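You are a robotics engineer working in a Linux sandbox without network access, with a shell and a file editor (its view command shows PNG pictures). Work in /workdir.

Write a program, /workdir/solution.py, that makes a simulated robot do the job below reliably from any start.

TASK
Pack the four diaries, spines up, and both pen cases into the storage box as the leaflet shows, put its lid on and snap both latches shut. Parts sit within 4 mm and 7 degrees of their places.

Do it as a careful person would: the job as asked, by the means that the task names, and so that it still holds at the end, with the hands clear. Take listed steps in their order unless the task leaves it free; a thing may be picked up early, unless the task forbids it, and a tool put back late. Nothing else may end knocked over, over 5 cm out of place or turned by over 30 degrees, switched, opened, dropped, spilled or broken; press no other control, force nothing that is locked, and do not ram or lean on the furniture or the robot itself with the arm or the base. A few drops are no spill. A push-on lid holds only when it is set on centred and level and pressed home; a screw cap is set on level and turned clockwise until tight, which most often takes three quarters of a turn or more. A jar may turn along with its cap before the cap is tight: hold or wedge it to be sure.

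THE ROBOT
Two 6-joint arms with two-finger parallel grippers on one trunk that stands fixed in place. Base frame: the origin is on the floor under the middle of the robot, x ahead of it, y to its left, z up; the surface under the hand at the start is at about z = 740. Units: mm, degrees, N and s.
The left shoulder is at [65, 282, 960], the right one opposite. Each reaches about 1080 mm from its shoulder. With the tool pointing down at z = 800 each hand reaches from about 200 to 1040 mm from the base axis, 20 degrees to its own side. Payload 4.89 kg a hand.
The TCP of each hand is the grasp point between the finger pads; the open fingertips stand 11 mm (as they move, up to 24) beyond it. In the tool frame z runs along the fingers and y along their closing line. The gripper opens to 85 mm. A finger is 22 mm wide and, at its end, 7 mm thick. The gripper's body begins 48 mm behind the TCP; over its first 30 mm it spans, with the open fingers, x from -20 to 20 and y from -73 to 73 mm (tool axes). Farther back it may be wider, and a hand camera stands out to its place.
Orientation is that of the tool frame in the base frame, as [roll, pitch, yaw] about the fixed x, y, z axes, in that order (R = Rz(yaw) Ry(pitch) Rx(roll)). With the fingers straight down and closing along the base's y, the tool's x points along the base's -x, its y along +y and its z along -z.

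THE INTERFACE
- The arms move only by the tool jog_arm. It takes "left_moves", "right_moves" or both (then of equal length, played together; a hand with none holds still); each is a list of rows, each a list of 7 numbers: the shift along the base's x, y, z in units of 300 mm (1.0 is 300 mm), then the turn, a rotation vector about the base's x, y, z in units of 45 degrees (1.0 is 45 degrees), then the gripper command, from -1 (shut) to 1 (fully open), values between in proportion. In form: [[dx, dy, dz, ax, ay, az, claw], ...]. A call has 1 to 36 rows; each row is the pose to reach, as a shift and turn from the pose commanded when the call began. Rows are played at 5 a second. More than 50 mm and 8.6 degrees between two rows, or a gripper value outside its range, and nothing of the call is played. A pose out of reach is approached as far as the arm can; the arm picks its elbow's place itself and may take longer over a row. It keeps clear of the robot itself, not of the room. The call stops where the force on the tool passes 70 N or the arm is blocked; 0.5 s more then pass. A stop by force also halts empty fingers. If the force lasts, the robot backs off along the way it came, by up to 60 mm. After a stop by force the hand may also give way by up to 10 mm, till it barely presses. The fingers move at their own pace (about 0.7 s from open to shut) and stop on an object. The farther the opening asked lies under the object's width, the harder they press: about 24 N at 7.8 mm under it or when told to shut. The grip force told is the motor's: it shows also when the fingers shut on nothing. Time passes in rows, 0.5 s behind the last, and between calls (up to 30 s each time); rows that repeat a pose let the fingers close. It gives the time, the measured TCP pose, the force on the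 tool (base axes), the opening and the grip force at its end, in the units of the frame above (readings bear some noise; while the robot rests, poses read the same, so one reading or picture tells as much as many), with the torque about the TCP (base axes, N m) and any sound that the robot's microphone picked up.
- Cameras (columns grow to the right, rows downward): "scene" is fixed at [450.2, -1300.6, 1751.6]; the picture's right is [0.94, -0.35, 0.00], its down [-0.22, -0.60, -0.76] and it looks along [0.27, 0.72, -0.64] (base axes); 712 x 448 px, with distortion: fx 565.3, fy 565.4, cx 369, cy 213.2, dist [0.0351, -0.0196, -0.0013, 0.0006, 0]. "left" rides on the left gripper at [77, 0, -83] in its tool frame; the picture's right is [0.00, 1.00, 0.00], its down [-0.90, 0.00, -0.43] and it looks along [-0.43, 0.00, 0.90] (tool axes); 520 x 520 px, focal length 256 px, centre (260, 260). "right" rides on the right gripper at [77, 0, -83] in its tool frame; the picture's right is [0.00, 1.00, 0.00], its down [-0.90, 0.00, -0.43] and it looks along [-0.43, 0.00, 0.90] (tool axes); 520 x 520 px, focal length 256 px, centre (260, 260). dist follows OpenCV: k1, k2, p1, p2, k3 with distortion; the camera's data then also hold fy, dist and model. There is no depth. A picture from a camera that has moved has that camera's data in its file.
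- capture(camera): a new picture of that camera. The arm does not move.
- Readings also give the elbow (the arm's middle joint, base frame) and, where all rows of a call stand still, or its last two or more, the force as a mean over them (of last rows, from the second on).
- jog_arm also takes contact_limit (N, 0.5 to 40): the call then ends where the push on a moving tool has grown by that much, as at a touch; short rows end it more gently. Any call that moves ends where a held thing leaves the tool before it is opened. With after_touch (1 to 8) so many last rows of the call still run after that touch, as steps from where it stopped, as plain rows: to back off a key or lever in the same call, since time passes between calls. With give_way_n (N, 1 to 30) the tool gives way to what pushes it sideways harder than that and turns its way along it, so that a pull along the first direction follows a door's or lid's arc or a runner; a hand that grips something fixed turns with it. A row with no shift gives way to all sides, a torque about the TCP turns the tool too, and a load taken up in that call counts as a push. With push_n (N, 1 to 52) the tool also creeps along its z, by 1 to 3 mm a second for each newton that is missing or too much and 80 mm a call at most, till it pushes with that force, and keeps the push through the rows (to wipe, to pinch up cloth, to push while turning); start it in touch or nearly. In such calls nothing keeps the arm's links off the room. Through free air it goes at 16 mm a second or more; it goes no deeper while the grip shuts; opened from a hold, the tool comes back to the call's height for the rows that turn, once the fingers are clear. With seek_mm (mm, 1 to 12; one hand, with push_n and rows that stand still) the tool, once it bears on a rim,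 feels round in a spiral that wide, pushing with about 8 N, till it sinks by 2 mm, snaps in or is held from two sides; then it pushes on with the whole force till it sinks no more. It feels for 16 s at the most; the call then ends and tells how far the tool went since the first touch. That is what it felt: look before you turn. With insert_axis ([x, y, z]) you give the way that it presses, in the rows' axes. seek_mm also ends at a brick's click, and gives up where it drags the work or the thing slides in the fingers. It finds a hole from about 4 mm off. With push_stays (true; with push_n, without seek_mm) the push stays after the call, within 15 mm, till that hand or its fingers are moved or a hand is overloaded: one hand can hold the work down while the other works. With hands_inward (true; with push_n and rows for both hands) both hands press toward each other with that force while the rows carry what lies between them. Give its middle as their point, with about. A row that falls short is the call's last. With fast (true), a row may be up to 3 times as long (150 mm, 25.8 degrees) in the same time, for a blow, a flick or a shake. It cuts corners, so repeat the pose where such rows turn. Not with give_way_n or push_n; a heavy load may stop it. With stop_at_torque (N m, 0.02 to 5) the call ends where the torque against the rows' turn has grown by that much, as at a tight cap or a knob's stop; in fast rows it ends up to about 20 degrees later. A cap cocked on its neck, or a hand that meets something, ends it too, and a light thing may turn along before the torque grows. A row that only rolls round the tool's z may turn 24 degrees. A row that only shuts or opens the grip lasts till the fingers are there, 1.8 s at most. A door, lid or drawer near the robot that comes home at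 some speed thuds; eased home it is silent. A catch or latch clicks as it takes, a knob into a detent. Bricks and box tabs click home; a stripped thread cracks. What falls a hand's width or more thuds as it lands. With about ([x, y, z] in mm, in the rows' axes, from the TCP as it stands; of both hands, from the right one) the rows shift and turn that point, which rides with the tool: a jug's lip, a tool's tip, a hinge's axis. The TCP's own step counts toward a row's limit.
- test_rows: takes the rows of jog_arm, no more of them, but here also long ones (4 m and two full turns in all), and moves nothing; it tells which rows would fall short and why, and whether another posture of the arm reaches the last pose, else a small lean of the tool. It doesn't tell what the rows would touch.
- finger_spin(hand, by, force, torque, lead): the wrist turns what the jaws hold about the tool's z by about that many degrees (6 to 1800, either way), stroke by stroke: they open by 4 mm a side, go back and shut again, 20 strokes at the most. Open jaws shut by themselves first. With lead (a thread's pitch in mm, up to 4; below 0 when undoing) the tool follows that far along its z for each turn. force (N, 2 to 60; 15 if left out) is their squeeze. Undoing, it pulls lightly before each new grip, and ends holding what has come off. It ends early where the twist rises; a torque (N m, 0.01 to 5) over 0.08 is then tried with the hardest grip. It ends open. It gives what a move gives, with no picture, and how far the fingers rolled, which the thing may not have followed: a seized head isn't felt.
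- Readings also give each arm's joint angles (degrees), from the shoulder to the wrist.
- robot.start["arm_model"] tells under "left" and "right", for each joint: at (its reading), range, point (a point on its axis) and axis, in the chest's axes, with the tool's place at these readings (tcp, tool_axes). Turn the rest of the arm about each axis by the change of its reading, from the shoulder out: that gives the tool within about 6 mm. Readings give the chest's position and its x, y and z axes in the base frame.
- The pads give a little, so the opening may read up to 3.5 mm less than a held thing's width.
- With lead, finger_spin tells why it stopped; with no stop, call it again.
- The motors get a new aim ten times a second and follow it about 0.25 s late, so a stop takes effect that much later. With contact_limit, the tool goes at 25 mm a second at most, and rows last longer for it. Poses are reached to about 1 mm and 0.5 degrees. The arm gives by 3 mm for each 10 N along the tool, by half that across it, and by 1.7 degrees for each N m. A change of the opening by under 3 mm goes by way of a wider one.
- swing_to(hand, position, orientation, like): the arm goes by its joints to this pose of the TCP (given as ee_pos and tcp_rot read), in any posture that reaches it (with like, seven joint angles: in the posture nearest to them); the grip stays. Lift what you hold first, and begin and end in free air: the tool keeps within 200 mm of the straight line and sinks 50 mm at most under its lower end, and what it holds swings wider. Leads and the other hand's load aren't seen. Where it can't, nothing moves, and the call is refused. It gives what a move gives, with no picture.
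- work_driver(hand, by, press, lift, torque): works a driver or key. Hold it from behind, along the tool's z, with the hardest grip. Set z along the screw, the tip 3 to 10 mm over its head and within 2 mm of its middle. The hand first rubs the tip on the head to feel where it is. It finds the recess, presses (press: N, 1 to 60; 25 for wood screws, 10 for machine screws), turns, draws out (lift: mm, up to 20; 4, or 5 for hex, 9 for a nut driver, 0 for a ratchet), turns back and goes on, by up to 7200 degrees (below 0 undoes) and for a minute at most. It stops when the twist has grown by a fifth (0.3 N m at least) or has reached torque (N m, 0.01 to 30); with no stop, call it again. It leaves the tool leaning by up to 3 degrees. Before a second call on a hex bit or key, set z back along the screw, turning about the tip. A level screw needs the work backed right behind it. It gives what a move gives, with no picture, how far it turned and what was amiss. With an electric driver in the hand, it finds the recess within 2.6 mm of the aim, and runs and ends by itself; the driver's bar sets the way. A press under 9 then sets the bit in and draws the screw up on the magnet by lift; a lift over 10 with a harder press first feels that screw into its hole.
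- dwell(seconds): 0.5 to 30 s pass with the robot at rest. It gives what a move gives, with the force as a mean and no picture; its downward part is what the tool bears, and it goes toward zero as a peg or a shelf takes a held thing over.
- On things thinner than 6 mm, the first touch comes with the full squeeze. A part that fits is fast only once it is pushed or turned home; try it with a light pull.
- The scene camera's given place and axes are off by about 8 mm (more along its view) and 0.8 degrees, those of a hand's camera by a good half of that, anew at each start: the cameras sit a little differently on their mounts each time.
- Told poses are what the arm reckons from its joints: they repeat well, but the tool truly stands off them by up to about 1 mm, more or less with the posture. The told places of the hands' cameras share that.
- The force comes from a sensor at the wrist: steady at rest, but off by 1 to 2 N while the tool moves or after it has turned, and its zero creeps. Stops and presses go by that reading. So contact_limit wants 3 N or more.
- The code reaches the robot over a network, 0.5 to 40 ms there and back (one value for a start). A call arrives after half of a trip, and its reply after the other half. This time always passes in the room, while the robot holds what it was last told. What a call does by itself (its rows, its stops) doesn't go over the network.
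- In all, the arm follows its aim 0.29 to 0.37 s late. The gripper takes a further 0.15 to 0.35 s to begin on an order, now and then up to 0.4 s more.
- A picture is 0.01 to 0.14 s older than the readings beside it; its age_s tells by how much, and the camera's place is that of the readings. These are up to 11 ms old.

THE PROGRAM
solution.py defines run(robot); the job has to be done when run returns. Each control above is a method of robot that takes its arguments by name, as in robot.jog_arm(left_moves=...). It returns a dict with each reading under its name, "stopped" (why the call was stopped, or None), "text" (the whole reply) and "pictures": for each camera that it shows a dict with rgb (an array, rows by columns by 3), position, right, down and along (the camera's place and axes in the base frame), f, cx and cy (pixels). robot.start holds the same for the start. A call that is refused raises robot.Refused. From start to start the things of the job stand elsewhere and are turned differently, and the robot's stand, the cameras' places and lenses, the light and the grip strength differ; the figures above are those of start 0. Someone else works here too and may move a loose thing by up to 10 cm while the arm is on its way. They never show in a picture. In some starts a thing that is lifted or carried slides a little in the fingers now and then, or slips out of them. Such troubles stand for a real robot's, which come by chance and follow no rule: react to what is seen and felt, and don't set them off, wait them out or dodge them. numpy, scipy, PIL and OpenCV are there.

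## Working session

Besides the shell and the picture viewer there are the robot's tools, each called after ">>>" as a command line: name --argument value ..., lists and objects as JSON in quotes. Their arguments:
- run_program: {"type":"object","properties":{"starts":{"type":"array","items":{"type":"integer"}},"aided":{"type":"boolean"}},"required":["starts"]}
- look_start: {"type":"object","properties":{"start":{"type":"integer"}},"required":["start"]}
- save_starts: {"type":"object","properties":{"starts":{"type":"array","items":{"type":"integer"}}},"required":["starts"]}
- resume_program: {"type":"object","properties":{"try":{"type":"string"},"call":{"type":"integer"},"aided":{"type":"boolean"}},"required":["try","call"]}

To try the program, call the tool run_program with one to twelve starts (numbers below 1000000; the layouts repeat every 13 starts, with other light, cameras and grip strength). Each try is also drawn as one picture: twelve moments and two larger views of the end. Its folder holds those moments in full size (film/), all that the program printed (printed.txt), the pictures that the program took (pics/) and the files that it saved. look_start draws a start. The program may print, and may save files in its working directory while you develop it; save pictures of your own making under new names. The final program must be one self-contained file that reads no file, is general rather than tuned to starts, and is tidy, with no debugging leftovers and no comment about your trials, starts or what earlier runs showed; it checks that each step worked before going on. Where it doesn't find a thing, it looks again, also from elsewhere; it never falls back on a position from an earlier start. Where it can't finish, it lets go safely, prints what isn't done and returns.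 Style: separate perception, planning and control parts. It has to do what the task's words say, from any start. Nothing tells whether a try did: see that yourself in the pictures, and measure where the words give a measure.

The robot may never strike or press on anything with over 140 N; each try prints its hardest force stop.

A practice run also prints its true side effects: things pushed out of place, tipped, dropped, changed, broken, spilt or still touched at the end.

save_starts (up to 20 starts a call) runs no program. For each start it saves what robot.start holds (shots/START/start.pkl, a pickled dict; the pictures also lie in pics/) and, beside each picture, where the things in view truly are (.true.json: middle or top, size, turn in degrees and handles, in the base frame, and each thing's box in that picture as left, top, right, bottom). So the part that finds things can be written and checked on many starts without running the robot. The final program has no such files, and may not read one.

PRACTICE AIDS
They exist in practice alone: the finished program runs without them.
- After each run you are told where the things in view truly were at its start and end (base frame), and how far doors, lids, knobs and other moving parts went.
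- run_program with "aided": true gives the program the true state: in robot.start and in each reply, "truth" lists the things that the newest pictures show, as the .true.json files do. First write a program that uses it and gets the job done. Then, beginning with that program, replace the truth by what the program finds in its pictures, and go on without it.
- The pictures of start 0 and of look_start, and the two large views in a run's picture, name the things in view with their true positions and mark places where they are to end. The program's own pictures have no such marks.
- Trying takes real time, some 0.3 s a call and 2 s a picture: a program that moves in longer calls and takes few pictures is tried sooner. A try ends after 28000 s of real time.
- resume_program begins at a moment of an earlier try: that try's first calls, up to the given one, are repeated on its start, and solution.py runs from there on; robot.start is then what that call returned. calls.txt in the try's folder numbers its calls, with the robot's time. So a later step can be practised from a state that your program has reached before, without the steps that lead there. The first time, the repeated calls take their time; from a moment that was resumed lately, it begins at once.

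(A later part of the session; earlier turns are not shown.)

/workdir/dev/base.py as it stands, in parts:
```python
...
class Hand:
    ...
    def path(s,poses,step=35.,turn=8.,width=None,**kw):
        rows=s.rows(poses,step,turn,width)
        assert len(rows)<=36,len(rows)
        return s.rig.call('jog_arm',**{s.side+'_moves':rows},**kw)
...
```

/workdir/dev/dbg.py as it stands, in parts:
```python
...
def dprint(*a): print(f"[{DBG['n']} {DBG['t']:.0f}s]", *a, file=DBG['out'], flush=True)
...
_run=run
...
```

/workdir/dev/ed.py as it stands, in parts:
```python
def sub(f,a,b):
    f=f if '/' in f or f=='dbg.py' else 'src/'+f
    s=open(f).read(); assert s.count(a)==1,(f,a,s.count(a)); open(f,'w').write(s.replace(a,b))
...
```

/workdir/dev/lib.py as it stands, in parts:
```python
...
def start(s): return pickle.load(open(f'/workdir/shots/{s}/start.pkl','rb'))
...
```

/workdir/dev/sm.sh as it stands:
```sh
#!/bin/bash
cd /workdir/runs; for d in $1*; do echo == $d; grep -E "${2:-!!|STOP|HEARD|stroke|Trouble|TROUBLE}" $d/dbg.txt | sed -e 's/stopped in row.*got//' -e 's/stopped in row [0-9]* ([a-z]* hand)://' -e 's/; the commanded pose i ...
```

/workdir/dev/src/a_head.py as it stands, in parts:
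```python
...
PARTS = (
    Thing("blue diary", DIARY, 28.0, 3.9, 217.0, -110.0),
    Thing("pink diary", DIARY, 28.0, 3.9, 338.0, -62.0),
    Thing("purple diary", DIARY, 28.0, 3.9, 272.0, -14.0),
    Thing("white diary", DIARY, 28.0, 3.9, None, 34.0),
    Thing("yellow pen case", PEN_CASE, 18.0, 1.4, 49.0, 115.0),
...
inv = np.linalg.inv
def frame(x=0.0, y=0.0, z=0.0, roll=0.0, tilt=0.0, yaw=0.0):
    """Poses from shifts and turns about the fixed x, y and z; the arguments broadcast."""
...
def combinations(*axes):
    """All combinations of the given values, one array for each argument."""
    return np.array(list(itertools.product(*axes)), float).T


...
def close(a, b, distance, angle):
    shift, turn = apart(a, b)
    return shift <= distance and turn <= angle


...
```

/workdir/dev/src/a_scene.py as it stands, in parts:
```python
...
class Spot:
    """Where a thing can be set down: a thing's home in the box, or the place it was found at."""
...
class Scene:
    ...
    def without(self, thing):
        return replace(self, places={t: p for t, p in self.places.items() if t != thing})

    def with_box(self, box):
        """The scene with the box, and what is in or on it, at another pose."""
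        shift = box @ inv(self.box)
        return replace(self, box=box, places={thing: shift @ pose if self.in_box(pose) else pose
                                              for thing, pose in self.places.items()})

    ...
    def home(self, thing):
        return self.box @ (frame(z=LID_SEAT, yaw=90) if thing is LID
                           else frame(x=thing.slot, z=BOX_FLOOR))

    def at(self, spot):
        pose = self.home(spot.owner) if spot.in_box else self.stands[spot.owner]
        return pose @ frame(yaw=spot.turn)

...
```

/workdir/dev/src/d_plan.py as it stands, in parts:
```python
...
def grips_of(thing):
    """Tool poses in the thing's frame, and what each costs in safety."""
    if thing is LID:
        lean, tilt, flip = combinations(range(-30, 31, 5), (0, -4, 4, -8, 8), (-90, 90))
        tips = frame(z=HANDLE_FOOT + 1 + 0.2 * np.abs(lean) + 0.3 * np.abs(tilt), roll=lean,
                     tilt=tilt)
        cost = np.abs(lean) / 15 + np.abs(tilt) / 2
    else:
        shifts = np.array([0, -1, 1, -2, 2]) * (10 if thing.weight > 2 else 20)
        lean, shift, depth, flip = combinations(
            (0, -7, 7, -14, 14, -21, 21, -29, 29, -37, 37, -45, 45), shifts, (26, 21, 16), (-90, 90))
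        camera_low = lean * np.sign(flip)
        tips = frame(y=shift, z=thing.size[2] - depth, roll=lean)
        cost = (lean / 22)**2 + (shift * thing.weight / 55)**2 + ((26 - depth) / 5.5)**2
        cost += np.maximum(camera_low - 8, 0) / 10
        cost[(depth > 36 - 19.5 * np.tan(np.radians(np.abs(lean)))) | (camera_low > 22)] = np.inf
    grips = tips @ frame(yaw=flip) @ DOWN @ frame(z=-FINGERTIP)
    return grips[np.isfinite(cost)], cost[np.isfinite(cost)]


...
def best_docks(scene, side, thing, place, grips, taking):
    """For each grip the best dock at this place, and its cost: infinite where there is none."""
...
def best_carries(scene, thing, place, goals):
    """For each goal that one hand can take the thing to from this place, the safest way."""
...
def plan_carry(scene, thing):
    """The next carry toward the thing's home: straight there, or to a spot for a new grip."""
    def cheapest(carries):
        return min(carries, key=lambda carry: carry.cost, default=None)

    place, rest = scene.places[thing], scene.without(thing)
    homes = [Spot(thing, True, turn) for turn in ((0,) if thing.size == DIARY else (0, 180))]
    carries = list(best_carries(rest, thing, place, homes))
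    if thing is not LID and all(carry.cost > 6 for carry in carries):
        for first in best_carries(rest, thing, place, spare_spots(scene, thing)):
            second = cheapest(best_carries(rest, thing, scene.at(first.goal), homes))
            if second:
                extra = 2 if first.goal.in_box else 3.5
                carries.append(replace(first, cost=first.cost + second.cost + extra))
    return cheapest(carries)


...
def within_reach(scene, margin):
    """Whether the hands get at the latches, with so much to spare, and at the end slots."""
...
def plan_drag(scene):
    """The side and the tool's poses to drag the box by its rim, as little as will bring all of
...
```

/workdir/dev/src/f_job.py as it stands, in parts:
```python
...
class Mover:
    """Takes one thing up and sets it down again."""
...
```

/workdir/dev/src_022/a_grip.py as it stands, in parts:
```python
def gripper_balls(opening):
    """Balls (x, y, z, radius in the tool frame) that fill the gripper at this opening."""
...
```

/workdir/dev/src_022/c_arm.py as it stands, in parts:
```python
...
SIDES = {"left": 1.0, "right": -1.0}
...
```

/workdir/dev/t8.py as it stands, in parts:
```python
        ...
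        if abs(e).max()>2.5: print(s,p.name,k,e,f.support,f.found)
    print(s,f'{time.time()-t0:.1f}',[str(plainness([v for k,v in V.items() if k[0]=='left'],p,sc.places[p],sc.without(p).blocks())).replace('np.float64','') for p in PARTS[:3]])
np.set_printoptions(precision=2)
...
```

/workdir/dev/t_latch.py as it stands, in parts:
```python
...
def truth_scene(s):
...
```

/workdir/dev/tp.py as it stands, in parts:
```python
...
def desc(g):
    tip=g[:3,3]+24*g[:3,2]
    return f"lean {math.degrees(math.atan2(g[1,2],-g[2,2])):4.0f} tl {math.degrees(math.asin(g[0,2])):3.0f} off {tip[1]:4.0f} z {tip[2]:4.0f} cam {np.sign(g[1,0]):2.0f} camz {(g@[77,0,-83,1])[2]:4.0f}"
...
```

```bash
cd /workdir/runs; sed -n '/DROP put/,$p' 023_start275/dbg.txt | cut -c1-190 | head -30; grep -E 'home|PLAN|seat' 023_start282/dbg.txt | cut -c1-170 | head -50
```

```text
[85 185s] DROP put 35 blue diary [771.6 -81.3 837.5   1.3   3.7 -89.4] -> [776.0, -80.0, 806.0] 90.0 0
[86 187s]   TROUBLE  dropped None
[91 197s]     box  sup 0.77 n 173 d 0.2  true-est [ 0.2  0.5 -0.5] yaw -0.8 tilt 0/0.0
[97 210s]     thing pink d sup 1.00 n 80 d 0.4 1.00 true-est [-1.3 -0.7  0. ] yaw -0.3 tilt 0/0.0
[97 210s]     thing purple sup 1.00 n 76 d 0.2 1.00 true-est [ 0.3 -0.1  0. ] yaw -0.5 tilt 0/0.0
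[97 210s]     thing white  sup 1.00 n 80 d 0.3 1.00 true-est [-0.2  0.6  0. ] yaw -0.3 tilt 0/0.0
[97 210s]     thing yellow sup 1.00 n 8 d 10.0 1.00 true-est [ 0.6 -0.   0. ] yaw -1.5 tilt 0/0.0
[97 210s]     thing yellow sup 0.55 n 44 d 0.5 0.00 true-est [-114.7  -48.9    0. ] yaw -0.3 tilt 0/0.0
[97 210s]     thing yellow sup 0.56 n 45 d 0.5 0.00 true-est [-115.6  -47.5    6. ] yaw -0.3 tilt 0/0.0
[97 210s]     thing green  sup 1.00 n 78 d 0.4 1.00 true-est [-0.9 -0.4  0. ] yaw -0.3 tilt 0/0.0
[97 210s]     thing lid sup 1.00 n 48 d 1.2 1.00 true-est [ 1.9 -0.5  0.3] yaw 0.7 tilt 0/0.0
[100 216s]     thing yellow sup 1.00 n 70 d 0.4 1.00 true-est [0.  1.1 0. ] yaw -0.3 tilt 0/0.0
[105 227s]     thing blue d sup 1.00 n 80 d 0.2 1.00 true-est [-1.2  1.4  0. ] yaw -0.8 tilt 0/0.0
[105 227s]   home blue d [ 1.5  3.6 -0. ]
[105 227s]   TROUBLE  no hand can carry the blue diary from where it is None
[108 232s]     box  sup 0.86 n 175 d 0.2  true-est [ 0.5  1.2 -0.5] yaw -0.7 tilt 0/0.0
[113 243s]     thing pink d sup 1.00 n 80 d 0.4 1.00 true-est [-0.5 -0.6  0. ] yaw -0.3 tilt 0/0.0
[113 243s]     thing purple sup 1.00 n 76 d 0.2 1.00 true-est [ 0.9 -0.2  0. ] yaw -0.5 tilt 0/0.0
[113 243s]     thing white  sup 1.00 n 80 d 0.3 1.00 true-est [0.5 0.6 0. ] yaw -0.2 tilt 0/0.0
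[113 243s]     thing yellow sup 1.00 n 8 d 10.0 1.00 true-est [ 0.  -0.2  0. ] yaw 0.1 tilt 0/0.0
[113 243s]     thing yellow sup 0.59 n 47 d 0.4 0.00 true-est [-114.2   23.8    0. ] yaw -0.3 tilt 0/0.0
[113 243s]     thing yellow sup 0.56 n 45 d 0.5 0.00 true-est [-115.2  -47.3    6. ] yaw -0.5 tilt 0/0.0
[113 243s]     thing green  sup 1.00 n 77 d 0.4 1.00 true-est [-0.2 -0.4  0. ] yaw -0.4 tilt 0/0.0
[113 243s]     thing lid sup 1.00 n 45 d 1.3 1.00 true-est [2.1 0.5 0.3] yaw 0.9 tilt 0/0.0
[116 249s]     thing yellow sup 1.00 n 70 d 0.4 1.00 true-est [-0.1  0.7  0. ] yaw -0.3 tilt 0/0.0
[121 260s]     thing blue d sup 1.00 n 80 d 0.2 1.00 true-est [-1.1  1.4  0. ] yaw -0.7 tilt 0/0.0
[121 260s]   home blue d [ 1.7  4.2 -0. ]
[121 260s]   TROUBLE  no hand can carry the blue diary from where it is None
[124 266s]     box  sup 0.86 n 176 d 0.2  true-est [ 0.3  0.8 -0.5] yaw -0.8 tilt 0/0.0
[129 276s]     thing pink d sup 1.00 n 80 d 0.4 1.00 true-est [-0.8 -0.5  0. ] yaw -0.3 tilt 0/0.0
[46 106s] PLAN blue diary right cost 2.9 lean 0 tip [  0.   0. 103.] cam [ -0. -77. 210.] 0,11 -> blue diary True 0 (0.9s)
[78 180s] PLAN blue diary right cost 2.9 lean 0 tip [  0.   0. 103.] cam [ -0. -77. 210.] 0,11 -> blue diary True 0 (1.6s)
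[118 268s]   home blue d [ 0.4 -0.2 -0. ]
[118 268s] PLAN pink diary left cost 3.6 lean -7 tip [ 0.  0. 98.] cam [ -0.   89.5 194.8] 0,11 -> blue diary False 0 (3.2s)
[154 353s] PLAN pink diary left cost 3.6 lean -7 tip [ 0.  0. 98.] cam [ -0.   89.5 194.8] 0,11 -> blue diary False 0 (3.1s)
[170 393s]   seat pink d [0.3 0.1 0.1 0.1 0.  0. ] (True, 0, 0)
[173 398s] PLAN pink diary right cost 0.0 lean 0 tip [ 0.  0. 98.] cam [ -0. -77. 205.] 0,11 -> pink diary True 0 (1.0s)
[191 445s]   seat pink d [ 0.3 -0.3 -0.1 -0.2 -0.2 -0.1] (True, 0, 0)
[194 450s]   home pink d [-0.2  0.5 -0.2]
[194 450s] PLAN purple diary right cost 0.0 lean 0 tip [ 0.  0. 98.] cam [ -0. -77. 205.] 0,11 -> purple diary True 0 (0.7s)
[227 520s] PLAN purple diary right cost 0.0 lean 0 tip [ 0.  0. 98.] cam [ -0. -77. 205.] 0,11 -> purple diary True 0 (0.8s)
[266 605s]   home purple [-0.6 -2.3 -0. ]
[266 605s] PLAN white diary left cost 3.5 lean 0 tip [ 0.  0. 98.] cam [ -0.  77. 205.] 0,11 -> blue diary False 0 (4.9s)
[302 689s] PLAN white diary left cost 3.5 lean 0 tip [ 0.  0. 98.] cam [ -0.  77. 205.] 0,11 -> blue diary False 0 (7.9s)
[318 730s]   seat white  [-0.3 -0.1  0.2 -0.1  0.   0. ] (True, 0, 0)
[321 735s] PLAN white diary right cost 0.0 lean 0 tip [ 0.  0. 98.] cam [ -0. -77. 205.] 0,11 -> white diary True 0 (1.5s)
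[339 782s]   seat white  [-0.3  0.3  4.9  0.3  0.1 -0.2] (True, 0, 0)
[342 786s]   home white  [ 0.3 -1.7 -0.5]
[342 786s] PLAN yellow pen case right cost 5.3 lean 0 tip [ 0.  0. 99.] cam [ -0. -77. 206.] 0,11 -> yellow pen case True 0 (1.8s)
[374 857s] PLAN yellow pen case right cost 5.3 lean 0 tip [ 0.  0. 99.] cam [ -0. -77. 206.] 0,11 -> yellow pen case True 0 (1.7s)
[392 904s]   seat yellow [-0.6  0.1  0.8  0.  -0.2  0.1] (False, -5, 10)
[395 909s]   home yellow [0.5 0.2 0. ]
[395 909s] PLAN green pen case right cost 0.8 lean 14 tip [ 0.  0. 94.] cam [ -0.   48.8 216.4] -3,11 -> green pen case True 180 (0.8s)
[426 976s] PLAN green pen case right cost 0.8 lean 7 tip [  0. -20.  94.] cam [  -0.  -109.5  190.8] -3,11 -> green pen case True 0 (1.0s)
[464 1058s]   home green  [-0.9 -1.9 -0.6]
[467 1062s]   home blue d [0.9 0.1 0.1]
[467 1062s]   home pink d [-0.4  1.  -0.1]
[467 1062s]   home purple [-0.2 -2.  -0. ]
[467 1062s]   home white  [ 0.5  0.9 -0.6]
[467 1062s]   home yellow [ 1.   0.  -0.1]
[467 1062s]   home green  [-0.5 -2.3 -0.7]
[467 1062s] PLAN lid right cost 0.0 lean 0 tip [ 0.  0. 18.] cam [ -0.  77. 125.] 0,22 -> lid True 0 (0.2s)
[482 1101s] PLAN lid right cost 0.0 lean 0 tip [ 0.  0. 18.] cam [ -0.  77. 125.] 0,22 -> lid True 0 (0.2s)
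[512 1163s]   home lid [-0.2 -2.  -0.7]
```

View /workdir/runs/023_start284/film.png

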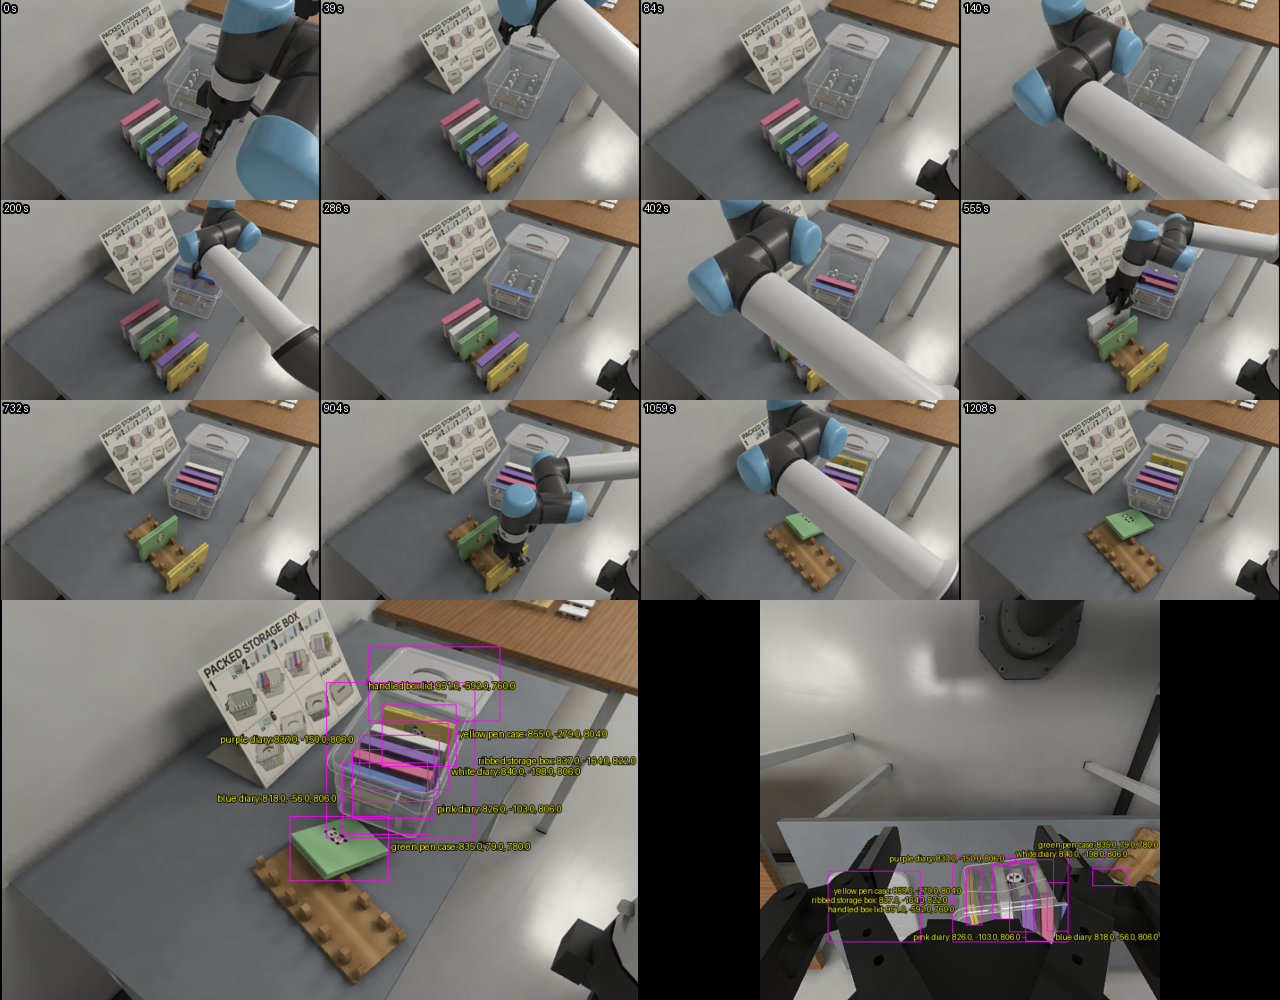

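```bash
cd /workdir/dev; cat lg.py | head -40; cat tp.py; cat ed.py; cat build.sh
```

```text
import sys, pickle, glob, numpy as np, cv2, importlib.util, subprocess
from lib import montage
np.set_printoptions(precision=1, suppress=True, linewidth=200)
src=''.join(open('/workdir/dev/src/'+f).read() for f in open('/workdir/dev/order.txt').read().split())
def trace_note(k,t,r,e): return r
exec(compile(src,'src','exec'),globals())
BY={t.name.split()[0]:t for t in (*PARTS,LID)}
def log(run): return pickle.load(open(f'/workdir/runs/{run}/log.pkl','rb'))
def view(e): return View(e['picture'],e['mount'],e['tool'],e['width'])
def at(L,n): return next(e for e in L if e['n']==n)
def scene_of(e):
    s=e['scene']; f=lambda d:{BY[k.split()[0]]:v for k,v in d.items()}
    return Scene(s['box'],f(s['places']),f(s['stands']),s['shut'])
def six(T): return np.r_[T[:3,3],Rotation.from_matrix(T[:3,:3]).as_euler('xyz',degrees=True)]
def big(e,S=2): return cv2.resize(np.asarray(e['picture']['rgb']).astype(np.uint8),None,fx=S,fy=S,interpolation=cv2.INTER_CUBIC)
def dots(im,px,col,S=2,r=1):
    for p in np.reshape(px,(-1,2)):
        if np.abs(p).max()<3000: cv2.circle(im,tuple(np.round(((p+0.5)*S-0.5)*8).astype(int).tolist()),int(r*8),col,-1,cv2.LINE_AA,3)
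import sys,time
from t_latch import *
def desc(g):
    tip=g[:3,3]+24*g[:3,2]
    return f"lean {math.degrees(math.atan2(g[1,2],-g[2,2])):4.0f} tl {math.degrees(math.asin(g[0,2])):3.0f} off {tip[1]:4.0f} z {tip[2]:4.0f} cam {np.sign(g[1,0]):2.0f} camz {(g@[77,0,-83,1])[2]:4.0f}"
def simulate(sc,parts=True,verbose=True):
    t0=time.time(); d=None if within_reach(sc,8) else plan_drag(sc); ok=True
    if d:
        b=sc.box; sc=sc.with_box(d[1][-1]@inv(d[1][0])@sc.box); print('   drag',d[0],sc.box[:2,3]-b[:2,3],round(heading(inv(b)@sc.box)),round(time.time()-t0,1),'s')
    elif not within_reach(sc,8): print('   NO DRAG',round(time.time()-t0,1))
    for p in (*PARTS,LID) if parts else ():
        for hop in range(3):
            t0=time.time(); c=plan_carry(sc,p)
            if c is None: print('  ',p.name,'NONE'); ok=False; break
            goal=sc.at(c.goal); d,k=best_docks(sc.without(p),c.side,p,goal,c.grip[None],False)
            if verbose and (c.cost>5.5 or hop): print(f'   {p.name[:6]:6} {c.side:5} cost {c.cost:4.1f} {desc(c.grip)} take {c.dock.tilt},{c.dock.spare} put {d[0].tilt},{d[0].rise} -> {c.goal.owner.name[:5]} {c.goal.in_box} {c.goal.turn} room {gripper_room(sc.without(p),goal@d[0].offset(p)@c.grip,p.grip+5):.1f} t {time.time()-t0:.1f}')
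            sc.places[p]=goal
            if c.goal.owner==p and c.goal.in_box: break
        sc.places[p]=sc.home(p)
    for end in(1,-1):
        for sh in(lift_stroke,press_stroke):
            st=plan_stroke(sc,end,sh,None if sh is lift_stroke else st)
            if st is None: print('   latch',end,sh.__name__,'NONE'); ok=False; continue
            z=st.tools[0,:3,2]; T=sc.hinge(end)@st.tools; B=gripper_balls(0); P=transform(T,B[:,:3])
            if verbose and abs(z[1])>.3: print('   latch',end,sh.__name__,st.side,'az',round(math.degrees(math.atan2(-z[1],-z[0]))),'lean',round(math.degrees(math.acos(-z[2]))),'x',st.tools[0,:3,0],'slack',posture(st.side,T).slack.min().round(),'room',gripper_room(replace(sc.packed(),shut=frozenset({end})),T,0).min().round(1),'ends',gripper_room(sc.packed(),T[[0,-1]],0),'spin',posture(st.side,T[0]).spin.round(),'far',(P[...,0]+B[:,3]-0.58*(P[...,2]-740)).max().round())
    return ok
if __name__=='__main__':
  for s in map(int,sys.argv[1:]):
    sc,_=truth_scene(s); print('== layout',s,sc.box[:2,3],round(heading(sc.box))); simulate(sc)
def sub(f,a,b):
    f=f if '/' in f or f=='dbg.py' else 'src/'+f
    s=open(f).read(); assert s.count(a)==1,(f,a,s.count(a)); open(f,'w').write(s.replace(a,b))
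def swap(f,start,end,new):
    f='src/'+f; s=open(f).read(); assert s.count(start)==1,(f,start,s.count(start)); i=s.index(start); j=s.index(end,i+1) if end else len(s)
    open(f,'w').write(s[:i]+new+s[j:])
#!/bin/bash
cd /workdir/dev/src; cat $(cat ../order.txt) > /workdir/solution.py
cd ..; for f in "$@"; do cat $f >> /workdir/solution.py; done
```

```bash
cd /workdir/dev; cat > tr.py <<'E'
# can a part that stands a little off in its box slot be taken again?
import sys,time
from t_latch import *
for s in range(13):
    sc,_=truth_scene(s); d=None if within_reach(sc,8) else plan_drag(sc)
    if d: sc=sc.with_box(d[1][-1]@inv(d[1][0])@sc.box)
    out=[]
    for p in PARTS:
        row=''
        for dx,dy in ((0,4),(2,-4),(-2,4)):
            sc.places[p]=sc.home(p)@frame(dx,dy)
            c=min(best_carries(sc.without(p),p,sc.places[p],[Spot(p,True,0)]),key=lambda c:c.cost,default=None)
            row+=' --' if c is None else f' {c.cost:2.0f}'
        sc.places[p]=sc.home(p); out.append(row)
    print(s,'|'.join(out))
E
python tr.py
```

```text
0   8 --  9|  1  0  2|  1  0  2|  1  0  2| -- -- --|  1  2  2
1   8 --  9|  1  0  2|  1  0  2|  1  0  2| -- -- --|  1  2  2
2   8 --  9|  1  0  2|  1  0  2|  1  0  2| -- -- --|  1  2  2
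3   8 --  9|  1  0  2|  1  0  2|  1  0  2| -- -- --|  1  2  2
4   8 --  9|  1  0  2|  1  0  2|  1  0  2| -- -- --|  1  2  2
5   8 --  9|  1  0  2|  1  0  2|  1  0  2| -- -- --|  1  2  2
6   8 --  9|  1  0  2|  1  0  2|  1  0  2| -- -- --|  1  2  2
7   8 --  9|  1  0  2|  1  0  2|  1  0  2| -- -- --|  1  2  2
8   8 --  9|  1  0  2|  1  0  2|  1  0  2| -- -- --|  1  2  2
9   8 --  9|  1  0  2|  1  0  2|  1  0  2| -- -- --|  1  2  2
10   8 --  9|  1  0  2|  1  0  2|  1  0  2| -- -- --|  1  2  2
11   8 --  9|  1  0  2|  1  0  2|  1  0  2| -- -- --|  1  2  2
12   8 --  9|  1  0  2|  1  0  2|  1  0  2| -- -- --|  1  2  2
```

```bash
cd /workdir/dev; cat > /tmp/t.py <<'E'
import sys; sys.path.insert(0,'/workdir/dev')
from t_latch import *
from tp import desc
sc,_=truth_scene(2)
for p in (PARTS[0],PARTS[4]):
  for dx,dy in ((0,4),(2,-4),(-2,4)):
    pl=sc.home(p)@frame(dx,dy); rest=sc.without(p); grips,gc=grips_of(p)
    for side in SIDES:
        d,c=best_docks(rest,side,p,pl,grips,True); d2,c2=best_docks(rest,side,p,sc.home(p),grips,False)
        k=np.argmin(gc+c+c2); print(p.name,dx,dy,side,np.isfinite(c).sum(),np.isfinite(c2).sum(),np.isfinite(c+c2).sum(),desc(grips[k]),d[k],d2[k],(gc[k],c[k],c2[k]))
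E
python /tmp/t.py | sed 's/np.float64//g' | cut -c1-230
```

```text
blue diary 0 4 left 28 167 28 lean    0 tl   0 off    0 z  108 cam -1 camz  215 Dock(tilt=-3, rise=0, spare=11) Dock(tilt=5, rise=0, spare=5) ((3.305785123966942), (3.150779365545745), (1.2699596279934449))
blue diary 0 4 right 30 220 30 lean    0 tl   0 off    0 z  108 cam -1 camz  215 Dock(tilt=-3, rise=0, spare=11) Dock(tilt=5, rise=0, spare=5) ((3.305785123966942), (3.150779365545745), (1.2699596279934449))
blue diary 2 -4 left 0 167 0 lean    0 tl   0 off    0 z   98 cam  1 camz  205 Dock(tilt=0, rise=0, spare=11) Dock(tilt=5, rise=5, spare=5) ((0.0), (inf), (4.045560537047541))
blue diary 2 -4 right 0 220 0 lean    0 tl   0 off    0 z   98 cam  1 camz  205 Dock(tilt=0, rise=0, spare=11) Dock(tilt=5, rise=5, spare=5) ((0.0), (inf), (6.9285839931149855))
blue diary -2 4 left 28 167 28 lean    0 tl   0 off    0 z  108 cam -1 camz  215 Dock(tilt=-3, rise=0, spare=7) Dock(tilt=5, rise=0, spare=5) ((3.305785123966942), (4.176382498351738), (1.2699596279934449))
blue diary -2 4 right 30 220 30 lean    0 tl   0 off    0 z  108 cam -1 camz  215 Dock(tilt=-3, rise=0, spare=7) Dock(tilt=5, rise=0, spare=5) ((3.305785123966942), (4.176382498351738), (1.2699596279934449))
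yellow pen case 0 4 left 0 2 0 lean    0 tl   0 off    0 z   94 cam  1 camz  201 Dock(tilt=0, rise=0, spare=11) Dock(tilt=0, rise=0, spare=5) ((0.0), (inf), (inf))
yellow pen case 0 4 right 0 65 0 lean    0 tl   0 off    0 z   94 cam  1 camz  201 Dock(tilt=0, rise=0, spare=11) Dock(tilt=0, rise=0, spare=5) ((0.0), (inf), (inf))
yellow pen case 2 -4 left 0 2 0 lean    0 tl   0 off    0 z   94 cam  1 camz  201 Dock(tilt=0, rise=0, spare=11) Dock(tilt=0, rise=0, spare=5) ((0.0), (inf), (inf))
yellow pen case 2 -4 right 0 65 0 lean    0 tl   0 off    0 z   94 cam  1 camz  201 Dock(tilt=0, rise=0, spare=11) Dock(tilt=0, rise=0, spare=5) ((0.0), (inf), (inf))
yellow pen case -2 4 left 0 2 0 lean    0 tl   0 off    0 z   94 cam  1 camz  201 Dock(tilt=0, rise=0, spare=11) Dock(tilt=0, rise=0, spare=5) ((0.0), (inf), (inf))
yellow pen case -2 4 right 0 65 0 lean    0 tl   0 off    0 z   94 cam  1 camz  201 Dock(tilt=0, rise=0, spare=11) Dock(tilt=0, rise=0, spare=5) ((0.0), (inf), (inf))
```

```bash
cd /workdir/dev; python - <<'E'
from ed import *
sub('d_plan.py','''        lean, shift, depth, flip = combinations(
            (0, -7, 7, -14, 14, -21, 21, -29, 29, -37, 37, -45, 45), shifts, (26, 21, 16), (-90, 90))
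''','''        leans = (0, -7, 7, -14, 14, -21, 21, -29, 29, -37, 37, -45, 45)
        firm = combinations(leans, shifts, (26, 21, 16), (-90, 90))
        pinches = combinations(leans[:7], shifts[:3], (7,), (-90, 90))      # for close by a wall
        lean, shift, depth, flip = np.hstack([firm, pinches])
''')
E
python tr.py
```

```text
0   8 13  9|  1  0  2|  1  0  2|  1  0  2| 16 17 17|  1  2  2
1   8 13  9|  1  0  2|  1  0  2|  1  0  2| 15 16 16|  1  2  2
2   8 13  9|  1  0  2|  1  0  2|  1  0  2| 15 16 16|  1  2  2
3   8 13  9|  1  0  2|  1  0  2|  1  0  2| 15 16 16|  1  2  2
4   8 13  9|  1  0  2|  1  0  2|  1  0  2| 15 16 16|  1  2  2
5   8 13  9|  1  0  2|  1  0  2|  1  0  2| 15 16 16|  1  2  2
6   8 13  9|  1  0  2|  1  0  2|  1  0  2| 15 16 16|  1  2  2
7   8 13  9|  1  0  2|  1  0  2|  1  0  2| 15 16 16|  1  2  2
8   8 13  9|  1  0  2|  1  0  2|  1  0  2| 15 16 16|  1  2  2
9   8 13  9|  1  0  2|  1  0  2|  1  0  2| 15 16 16|  1  2  2
10   8 13  9|  1  0  2|  1  0  2|  1  0  2| 15 16 16|  1  2  2
11   8 13  9|  1  0  2|  1  0  2|  1  0  2| 15 16 16|  1  2  2
12   8 13  9|  1  0  2|  1  0  2|  1  0  2| 15 16 16|  1  2  2
```

```bash
cd /workdir/dev; python - <<'E'
from ed import *
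sub('d_plan.py','''    carries = list(best_carries(rest, thing, place, homes))
''','''    homes = [home for home in homes if close(place, scene.at(home), 20, 15)] or homes
    carries = list(best_carries(rest, thing, place, homes))
''')
E
cat > x4.py <<'E'
def EXPERIMENT(robot):
    rng=np.random.default_rng(int(robot.start['left_ee_pos'][0]*10)); done=set()
    seat0=Mover.seat
    def seat(s,spot,dock):
        if s.thing not in done and spot.in_box and spot.owner==s.thing and s.thing.name[0] in 'bygl':
            done.add(s.thing); y=rng.choice([-4.5,4.5]); s.grip=frame(y=y)@s.grip; dprint('DROP offset',y)
        return seat0(s,spot,dock)
    Mover.seat=seat
    _run(robot)
E
./build.sh dbg.py x4.py; python tp.py 0 5 9 | cut -c1-170
```

```text
== layout 0 [856. -67.] -8
   drag left [-20.   0.] -21 1.8 s
   white  right cost  0.1 lean    7 tl   0 off    0 z   98 cam  1 camz  214 take 0,11 put 0,0 -> white True 0 room 4.0 t 0.4
   yellow right cost  5.6 lean    0 tl   0 off  -20 z   99 cam  1 camz  206 take 0,11 put -5,10 -> yello True 0 room 2.1 t 1.0
   green  right cost  0.0 lean    0 tl   0 off    0 z   94 cam  1 camz  201 take 0,11 put 0,0 -> green True 0 room 4.0 t 0.7
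   latch 1 lift_stroke right az -75 lean 55 x [-1.  -0.3  0. ] slack 36.0 room 8.6 ends [24.2 10.9] spin 7.0 far 937.0
   latch 1 press_stroke right az -82 lean 55 x [-1.  -0.1  0. ] slack 21.0 room 6.1 ends [15.   8.9] spin 25.0 far 968.0
== layout 5 [ 803. -203.] -103
== layout 9 [ 838. -192.] -68
   pink d right cost  0.0 lean    0 tl   0 off    0 z   98 cam -1 camz  205 take 0,11 put 0,0 -> pink  True 0 room 4.0 t 0.7
   white  right cost  0.0 lean    0 tl   0 off    0 z   98 cam -1 camz  205 take 0,11 put 0,0 -> white True 0 room 4.0 t 0.6
   latch 1 lift_stroke right az -30 lean 55 x [ 0.5 -0.3 -0.8] slack 79.0 room 13.5 ends [17.7 15.2] spin -117.0 far 857.0
   latch 1 press_stroke right az -30 lean 55 x [ 0.5 -0.3 -0.8] slack 61.0 room 5.4 ends [10.1  8.9] spin -113.0 far 869.0
```

>>> run_program --starts '[275,277,280]' --aided true

```text
start 275: the program ran to its end; ended at 676 s after 296 calls; force stops 0; side effects: none; picture: runs/024_start275/film.png
truly, at the start (base frame, mm): ribbed storage box middle [773.0, -190.0, 822.0], turned -90.0 degrees; blue diary middle [773.0, 102.0, 812.0], turned 173.0 degrees; pink diary middle [921.0, 84.0, 812.0], turned 173.0 degrees; purple diary middle [721.0, 108.0, 812.0], turned 173.0 degrees; white diary middle [869.0, 91.0, 812.0], turned 173.0 degrees; green pen case middle [821.0, 96.0, 810.0], turned 173.0 degrees; yellow pen case middle [673.0, 114.0, 810.0], turned 173.0 degrees; handled box lid middle [909.0, -576.0, 760.0], turned -155.0 degrees; left ribbed box latch middle [772.0, -5.0, 876.0], turned to 120.0 degrees (shut 0.0, open 120.0); right ribbed box latch middle [775.0, -375.0, 876.0], turned to 120.0 degrees (shut 0.0, open 120.0); book rack middle [800.0, 99.0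, 762.0], turned -7.0 degrees
truly, at the end (base frame, mm): ribbed storage box middle [772.0, -189.0, 822.0], turned -90.0 degrees; blue diary middle [772.0, -80.0, 806.0], turned 90.0 degrees; pink diary middle [772.0, -126.0, 806.0], turned 90.0 degrees; purple diary middle [771.0, -176.0, 806.0], turned 91.0 degrees; white diary middle [773.0, -223.0, 806.0], turned 90.0 degrees; green pen case middle [772.0, -266.0, 804.0], turned 91.0 degrees; yellow pen case middle [770.0, -305.0, 804.0], turned 90.0 degrees; handled box lid middle [772.0, -189.0, 912.0], turned -90.0 degrees; right ribbed box latch middle [773.0, -358.0, 902.0], turned to -0.0 degrees (shut 0.0, open 120.0)
truly, parts that move: left ribbed box latch turns from 0 (shut) to 120 (open) degrees: 120 at the start, -0 to 120 on the way, -0 at the end; right ribbed box latch turns from 0 (shut) to 120 (open) degrees: 120 at the start, -0 to 120 on the way, -0 at the end
While putting the lid on: the lid is not in the fingers.
The box is packed and latched.

start 277: the program ran to its end; ended at 747 s after 315 calls; force stops 0; side effects: none; picture: runs/024_start277/film.png
truly, at the start (base frame, mm): ribbed storage box middle [791.0, -246.0, 822.0], turned -95.0 degrees; blue diary middle [802.0, 78.0, 812.0], turned -174.0 degrees; pink diary middle [950.0, 93.0, 812.0], turned -174.0 degrees; purple diary middle [749.0, 73.0, 812.0], turned -174.0 degrees; white diary middle [897.0, 88.0, 812.0], turned -174.0 degrees; green pen case middle [850.0, 83.0, 810.0], turned -174.0 degrees; yellow pen case middle [701.0, 68.0, 810.0], turned -174.0 degrees; handled box lid middle [845.0, -709.0, 760.0], turned -46.0 degrees; right ribbed box latch middle [773.0, -430.0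, 876.0], turned to 120.0 degrees (shut 0.0, open 120.0); left ribbed box latch middle [809.0, -62.0, 876.0], turned to 120.0 degrees (shut 0.0, open 120.0)
truly, at the end (base frame, mm): ribbed storage box middle [791.0, -246.0, 822.0], turned -96.0 degrees; blue diary middle [803.0, -137.0, 806.0], turned 84.0 degrees; pink diary middle [797.0, -184.0, 806.0], turned 84.0 degrees; purple diary middle [792.0, -233.0, 806.0], turned 84.0 degrees; white diary middle [787.0, -280.0, 806.0], turned 84.0 degrees; green pen case middle [850.0, 83.0, 810.0], turned -174.0 degrees; yellow pen case middle [776.0, -361.0, 804.0], turned 84.0 degrees; handled box lid middle [845.0, -709.0, 760.0], turned -46.0 degrees; right ribbed box latch middle [773.0, -430.0, 876.0], turned to 120.0 degrees (shut 0.0, open 120.0)
truly, parts that move: right ribbed box latch turns from 0 (shut) to 120 (open) degrees: 120 at the start, 120 to 120 on the way, 120 at the end; left ribbed box latch turns from 0 (shut) to 120 (open) degrees: 120 at the start, 120 to 120 on the way, 120 at the end
While packing the yellow pen case: the fingers met something on their way down to the yellow pen case.
While packing the yellow pen case: the fingers met something on their way down to the yellow pen case.
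While packing the yellow pen case: the fingers met something on their way down to the yellow pen case.
While packing the yellow pen case: the fingers met something on their way down to the yellow pen case.
While packing the yellow pen case: the fingers met something on their way down to the yellow pen case.
Not done: packing the yellow pen case, packing the green pen case, checking the packed box, putting the lid on, shutting the first latch, shutting the second latch.

start 280: the program ran to its end; ended at 774 s after 321 calls; force stops 0; side effects: none; picture: runs/024_start280/film.png
truly, at the start (base frame, mm): ribbed storage box middle [887.0, -154.0, 822.0], turned 102.0 degrees; blue diary middle [782.0, 178.0, 812.0], turned -162.0 degrees; pink diary middle [924.0, 223.0, 812.0], turned -162.0 degrees; purple diary middle [731.0, 162.0, 812.0], turned -162.0 degrees; white diary middle [873.0, 207.0, 812.0], turned -162.0 degrees; green pen case middle [827.0, 193.0, 810.0], turned -162.0 degrees; yellow pen case middle [685.0, 147.0, 810.0], turned -162.0 degrees; handled box lid middle [917.0, -558.0, 760.0], turned 177.0 degrees; right ribbed box latch middle [848.0, 27.0, 876.0], turned to 120.0 degrees (shut 0.0, open 120.0)
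truly, at the end (base frame, mm): ribbed storage box middle [887.0, -156.0, 822.0], turned 102.0 degrees; blue diary middle [910.0, -263.0, 806.0], turned -78.0 degrees; pink diary middle [899.0, -216.0, 806.0], turned -78.0 degrees; purple diary middle [889.0, -170.0, 806.0], turned -78.0 degrees; white diary middle [879.0, -124.0, 806.0], turned -78.0 degrees; green pen case middle [827.0, 193.0, 810.0], turned -162.0 degrees; yellow pen case middle [859.0, -44.0, 804.0], turned -78.0 degrees; handled box lid middle [917.0, -558.0, 760.0], turned 177.0 degrees
truly, parts that move: right ribbed box latch turns from 0 (shut) to 120 (open) degrees: 120 at the start, 120 to 120 on the way, 120 at the end; left ribbed box latch turns from 0 (shut) to 120 (open) degrees: 120 at the start, 120 to 120 on the way, 120 at the end
While packing the blue diary: the fingers met something on their way down to the blue diary.
While packing the yellow pen case: the fingers met something on their way down to the yellow pen case.
While packing the yellow pen case: the fingers met something on their way down to the yellow pen case.
While packing the yellow pen case: the fingers met something on their way down to the yellow pen case.
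While packing the yellow pen case: the fingers met something on their way down to the yellow pen case.
While packing the yellow pen case: the fingers met something on their way down to the yellow pen case.
Not done: packing the yellow pen case, packing the green pen case, checking the packed box, putting the lid on, shutting the first latch, shutting the second latch.
```

```bash
cd /workdir/dev; ./sm.sh 024 'DROP|TROUBLE|!!|home (blue|yell|green|lid)|seat (blue|yell|lid)|PLAN (blue|yell)' 40
```

```text
== 024_start275
[40 87s] PLAN blue diary left cost 2.9 lean 0 tip [ 0. 0. 103.] cam [ -0. -77. 210.] 0,11 -> blue diary True 0 (1.1s)
[43 95s] PLAN blue diary left cost 2.9 lean 0 tip [ 0. 0. 103.] cam [ -0. -77. 210.] 0,11 -> blue diary True 0 (1.4s)
[50 110s] !!SLID blue diary [ 0.4 -0.2 64.7] -> [ 0.7 -0.4 67.7] tilt 0 0 since 49
[57 127s] DROP offset -4.5
[59 133s] seat blue d [-0.6 -0.7 -0.9 -0.4 -0. 0.4] (True, 5, 0)
[62 138s] home blue d [-0.7 -3.1 0. ]
[62 138s] PLAN blue diary left cost 13.1 lean 0 tip [ 0. 0. 117.] cam [ -0. -77. 224.] 3,11 -> blue diary True 0 (11.4s)
[73 168s] seat blue d [-0. 1. 0.4 0.2 0.1 0.2] (True, 2.5, 0)
[76 172s] home blue d [0.5 0.3 0.2]
[142 323s] PLAN yellow pen case right cost 5.3 lean 0 tip [ 0. 0. 99.] cam [ -0. -77. 206.] 0,11 -> yellow pen case True 0 (1.0s)
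[153 356s] !!SLID yellow pen case [ 0.1 0.4 63. ] -> [ 0.5 0.4 69.1] tilt 0 5 since 152
[158 366s] DROP offset -4.5
[160 368s] seat yellow [ 1. -4.1 19.2 -1.5 0.2 -0.4] (True, -5, 5)
[169 390s] seat yellow [-0.3 0.7 0.2 0.1 -0.1 -0.4] (False, -5, 5)
[172 395s] home yellow [ 0.4 -2.1 0.1]
[184 422s] !!SLID green pen case [ 2.4 -0. 57.8] -> [ 3.4 0.3 62.4] tilt 7 0 since 183
[189 432s] DROP offset -4.5
[194 443s] home green [ 0.4 -4.8 0.8]
[206 465s] home green [-0.6 -0.4 0.6]
[210 471s] home blue d [-0. 0.6 0.2]
[210 471s] home yellow [ 0.7 -2.2 -0.1]
[210 471s] home green [ 0.4 -0.7 0.6]
[219 501s] TROUBLE the lid is not in the fingers None
[245 555s] DROP offset -4.5
[247 559s] seat lid [-0.3 0.9 3.1 -0.7 -0.1 0.1] (True, 0, 0)
[251 566s] home lid [-0.3 -0.9 0.4]
== 024_start277
[46 104s] PLAN blue diary right cost 2.9 lean 0 tip [ 0. 0. 103.] cam [ -0. -77. 210.] 0,11 -> blue diary True 0 (1.2s)
[60 141s] DROP offset 4.5
[62 147s] seat blue d [ 0.9 0.1 -0.3 -0.1 -0.2 0. ] (False, 5, 5)
[65 152s] home blue d [-0.8 4.2 -0. ]
[65 152s] PLAN blue diary right cost 13.1 lean 0 tip [ 0. 0. 117.] cam [ -0. -77. 224.] 3,11 -> blue diary True 0 (10.5s)
[76 181s] seat blue d [ 0.2 0.2 0.4 0.1 -0.1 -0. ] (True, 2.5, 0)
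[79 185s] home blue d [0.3 0.7 0. ]
[111 264s] !!SLID pink diary [ 0.2 -0.3 60. ] -> [ 0.5 -0. 65.7] tilt 0 0 since 110
[184 440s] PLAN yellow pen case right cost 5.3 lean 0 tip [ 0. 0. 99.] cam [ -0. -77. 206.] 0,11 -> yellow pen case True 0 (1.2s)
[198 475s] DROP offset -4.5
[200 481s] seat yellow [-0.6 0. 1.1 0.1 0.4 0.1] (False, -5, 10)
[203 486s] home yellow [ 0.6 -3.5 0. ]
[203 486s] PLAN yellow pen case right cost 16.2 lean 0 tip [ 0. 0. 113.] cam [ -0. -77. 220.] 3,11 -> yellow pen case True 0 (8.0s)
[209 504s] TROUBLE the fingers met something on their way down to the yellow pen case None
[229 544s] home yellow [ 0.8 -3. 0. ]
[229 544s] PLAN yellow pen case right cost 16.0 lean 0 tip [ 0. 0. 113.] cam [ -0. -77. 220.] 0,11 -> yellow pen case True 0 (8.6s)
[235 565s] TROUBLE the fingers met something on their way down to the yellow pen case None
[255 604s] home yellow [ 0.3 -3. -0. ]
[255 604s] PLAN yellow pen case right cost 15.8 lean 0 tip [ 0. 0. 113.] cam [ -0. -77. 220.] 3,11 -> yellow pen case True 0 (7.9s)
[261 624s] TROUBLE the fingers met something on their way down to the yellow pen case None
[281 664s] home yellow [ 0.6 -3. -0.1]
[281 664s] PLAN yellow pen case right cost 16.2 lean 0 tip [ 0. 0. 113.] cam [ -0. -77. 220.] 3,11 -> yellow pen case True 0 (7.4s)
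[287 683s] TROUBLE the fingers met something on their way down to the yellow pen case None
[307 723s] home yellow [ 0.7 -3.6 0. ]
[307 723s] PLAN yellow pen case right cost 16.2 lean 0 tip [ 0. 0. 113.] cam [ -0. -77. 220.] 0,11 -> yellow pen case True 0 (6.5s)
[313 742s] TROUBLE the fingers met something on their way down to the yellow pen case None
== 024_start280
[41 92s] PLAN blue diary right cost 5.3 lean 7 tip [ 0. 0. 103.] cam [ -0. 63.4 218.6] -6,11 -> blue diary True 0 (0.4s)
[60 140s] DROP offset 4.5
[62 145s] seat blue d [-0.2 0.3 3.7 -0.1 0.1 -0.1] (True, 5, 5)
[65 150s] home blue d [-0.3 3.2 0.1]
[65 150s] PLAN blue diary right cost 8.3 lean 0 tip [ 0. 0. 108.] cam [ -0. 77. 215.] -3,11 -> blue diary True 0 (5.8s)
[71 166s] TROUBLE the fingers met something on their way down to the blue diary None
[90 204s] home blue d [-0.5 3.4 -0. ]
[90 204s] PLAN blue diary right cost 13.0 lean 0 tip [ 0. 0. 117.] cam [ -0. 77. 224.] 3,11 -> blue diary True 0 (4.4s)
[101 228s] seat blue d [ 0. -0.5 0.4 -0. 0.1 0.1] (True, 2.5, 0)
[104 233s] home blue d [ 0.4 -0.8 0.1]
[188 443s] PLAN yellow pen case right cost 5.3 lean 0 tip [ 0. 0. 99.] cam [ -0. 77. 206.] 0,11 -> yellow pen case True 0 (1.4s)
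[204 487s] DROP offset 4.5
[206 492s] seat yellow [-0.7 0.3 0.1 0.2 0.1 -0.3] (False, -5, 10)
[209 497s] home yellow [ 0.1 3.3 -0.1]
[209 497s] PLAN yellow pen case right cost 15.5 lean 0 tip [ 0. 0. 113.] cam [ -0. 77. 220.] 3,11 -> yellow pen case True 0 (9.7s)
[215 518s] TROUBLE the fingers met something on their way down to the yellow pen case None
[235 559s] home yellow [0.4 3.3 0.1]
[235 559s] PLAN yellow pen case right cost 16.0 lean 0 tip [ 0. 0. 113.] cam [ -0. 77. 220.] 3,11 -> yellow pen case True 0 (10.2s)
[241 581s] TROUBLE the fingers met something on their way down to the yellow pen case None
[261 621s] home yellow [0.4 3.8 0.1]
[261 621s] PLAN yellow pen case right cost 16.0 lean 0 tip [ 0. 0. 113.] cam [ -0. 77. 220.] 3,11 -> yellow pen case True 0 (10.7s)
[267 644s] TROUBLE the fingers met something on their way down to the yellow pen case None
[287 684s] home yellow [0.3 3.4 0. ]
[287 684s] PLAN yellow pen case right cost 15.7 lean 0 tip [ 0. 0. 113.] cam [ -0. 77. 220.] 3,11 -> yellow pen case True 0 (9.3s)
[293 706s] TROUBLE the fingers met something on their way down to the yellow pen case None
[313 747s] home yellow [0.2 3.9 0.1]
[313 747s] PLAN yellow pen case right cost 15.7 lean 0 tip [ 0. 0. 113.] cam [ -0. 77. 220.] 3,11 -> yellow pen case True 0 (9.1s)
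[319 768s] TROUBLE the fingers met something on their way down to the yellow pen case None
```

```bash
cd /workdir/runs; grep -B2 'fingers met' 024_start277/dbg.txt 024_start280/dbg.txt | grep -E 'STOP' | sed 's/stopped in.*measured one//' | cut -c1-170; grep -B8 -A3 'lid is not in' 024_start275/dbg.txt | cut -c1-250
```

```text
024_start277/dbg.txt-[208 501s] STOP right stopped in row 20 (right hand): the force on the tool changed by as much as was asked; the commanded pose now lies on the row's
024_start277/dbg.txt-[234 561s] STOP right stopped in row 20 (right hand): the force on the tool changed by as much as was asked; the commanded pose now lies on the row's
024_start277/dbg.txt-[260 621s] STOP right stopped in row 19 (right hand): the force on the tool changed by as much as was asked; the commanded pose now lies on the row's
024_start277/dbg.txt-[286 680s] STOP right stopped in row 20 (right hand): the force on the tool changed by as much as was asked; the commanded pose now lies on the row's
024_start277/dbg.txt-[312 739s] STOP right stopped in row 20 (right hand): the force on the tool changed by as much as was asked; the commanded pose now lies on the row's
024_start280/dbg.txt-[70 163s] STOP right stopped in row 18 (right hand): the force on the tool changed by as much as was asked; the commanded pose now lies on the row's 
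024_start280/dbg.txt-[214 514s] STOP right stopped in row 20 (right hand): the force on the tool changed by as much as was asked; the commanded pose now lies on the row's
024_start280/dbg.txt-[240 578s] STOP right stopped in row 20 (right hand): the force on the tool changed by as much as was asked; the commanded pose now lies on the row's
024_start280/dbg.txt-[266 640s] STOP right stopped in row 20 (right hand): the force on the tool changed by as much as was asked; the commanded pose now lies on the row's
024_start280/dbg.txt-[292 703s] STOP right stopped in row 20 (right hand): the force on the tool changed by as much as was asked; the commanded pose now lies on the row's
024_start280/dbg.txt-[318 765s] STOP right stopped in row 19 (right hand): the force on the tool changed by as much as was asked; the commanded pose now lies on the row's
[210 471s]   home pink d [-2.5  0.2 -0.2]
[210 471s]   home purple [ 0.1 -1.1  0.3]
[210 471s]   home white  [-0.3  0.5  0. ]
[210 471s]   home yellow [ 0.7 -2.2 -0.1]
[210 471s]   home green  [ 0.4 -0.7  0.6]
[210 471s] PLAN lid right cost 0.0 lean 0 tip [ 0.  0. 18.] cam [ -0.  77. 125.] 0,22 -> lid True 0 (0.2s)
[213 479s]     thing lid sup 1.00 n 122 d 0.1 1.00 true-est [-0.5  1.   0.3] yaw -0.0 tilt 0/0.0
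[218 496s] STOP right stopped in row 12 (right hand): the held thing left the tool; the commanded pose is now the measured one None [908.3, -576.6, 821.7] [-0.5, -0.7, -0.7] 0.0
[219 501s]   TROUBLE  the lid is not in the fingers None
[223 509s]     thing lid sup 1.00 n 122 d 0.2 1.00 true-est [0.4 0.9 0.3] yaw -0.7 tilt 0/0.0
[223 509s] PLAN lid right cost 0.0 lean 0 tip [ 0.  0. 18.] cam [ -0.  77. 125.] 0,22 -> lid True 0 (0.2s)
[226 516s]     thing lid sup 1.00 n 123 d 0.1 1.00 true-est [0.1 0.8 0.3] yaw -0.7 tilt 0/0.0
```

```bash
cd /workdir/runs; grep -B2 'fingers met' 024_start277/dbg.txt 024_start280/dbg.txt | grep -E 'STOP' | sed 's/stopped in.*None//' | cut -c1-170; cd ../dev; python - <<'E'
from lg import *
b=gripper_balls(29); print(b[(b[:,0]>0)&(b[:,1]>0)])
E
```

```text
024_start277/dbg.txt-[208 501s] STOP right  [776.9, -361.6, 891.6] [-0.2, 0.6, -0.1] 29.2
024_start277/dbg.txt-[234 561s] STOP right  [777.3, -360.6, 889.4] [0.1, 0.2, 1.2] 28.9
024_start277/dbg.txt-[260 621s] STOP right  [776.8, -362.1, 891.8] [0.7, -0.2, 1.0] 28.9
024_start277/dbg.txt-[286 680s] STOP right  [776.3, -362.1, 891.8] [1.1, 0.4, 0.9] 28.9
024_start277/dbg.txt-[312 739s] STOP right  [776.5, -361.0, 889.4] [-0.6, 1.1, 1.6] 29.2
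024_start280/dbg.txt-[70 163s] STOP right  [906.4, -267.0, 891.2] [-0.8, 0.3, 0.9] 38.3
024_start280/dbg.txt-[214 514s] STOP right  [858.9, -42.5, 892.0] [-0.2, -0.5, 0.8] 29.2
024_start280/dbg.txt-[240 578s] STOP right  [859.5, -42.7, 891.7] [-0.6, -0.6, 1.7] 28.9
024_start280/dbg.txt-[266 640s] STOP right  [859.4, -42.9, 891.7] [-0.7, -0.5, 1.6] 28.4
024_start280/dbg.txt-[292 703s] STOP right  [859.8, -43.2, 891.6] [0.0, -0.8, 0.4] 29.2
024_start280/dbg.txt-[318 765s] STOP right  [859.3, -42.8, 892.0] [-0.1, -0.3, 0.9] 29.7
[[  7.5  18.2  20.1   3.7]
 [  7.5  18.2  10.8   3.7]
 [  7.5  18.2   0.8   3.7]
 [  7.5  18.2  -9.2   3.7]
 [  4.   24.   10.8   4. ]
 [  4.   24.    1.8   4. ]
 [  4.   24.   -7.2   4. ]
 [ 13.5  22.  -20.7   6. ]
 [ 13.5  17.6 -49.1   6. ]
 [ 13.5  13.2 -77.5   6. ]
 [  7.5  40.  -27.2   6. ]
 [  7.5  42.  -31.5   6. ]
 [  7.5  43.9 -35.9   6. ]
 [  7.5  45.9 -40.2   6. ]
 [  7.5  48.8 -46.7   6. ]
 [  7.5  53.7 -57.6   6. ]
 [  7.5  59.6 -70.7   6. ]]
```

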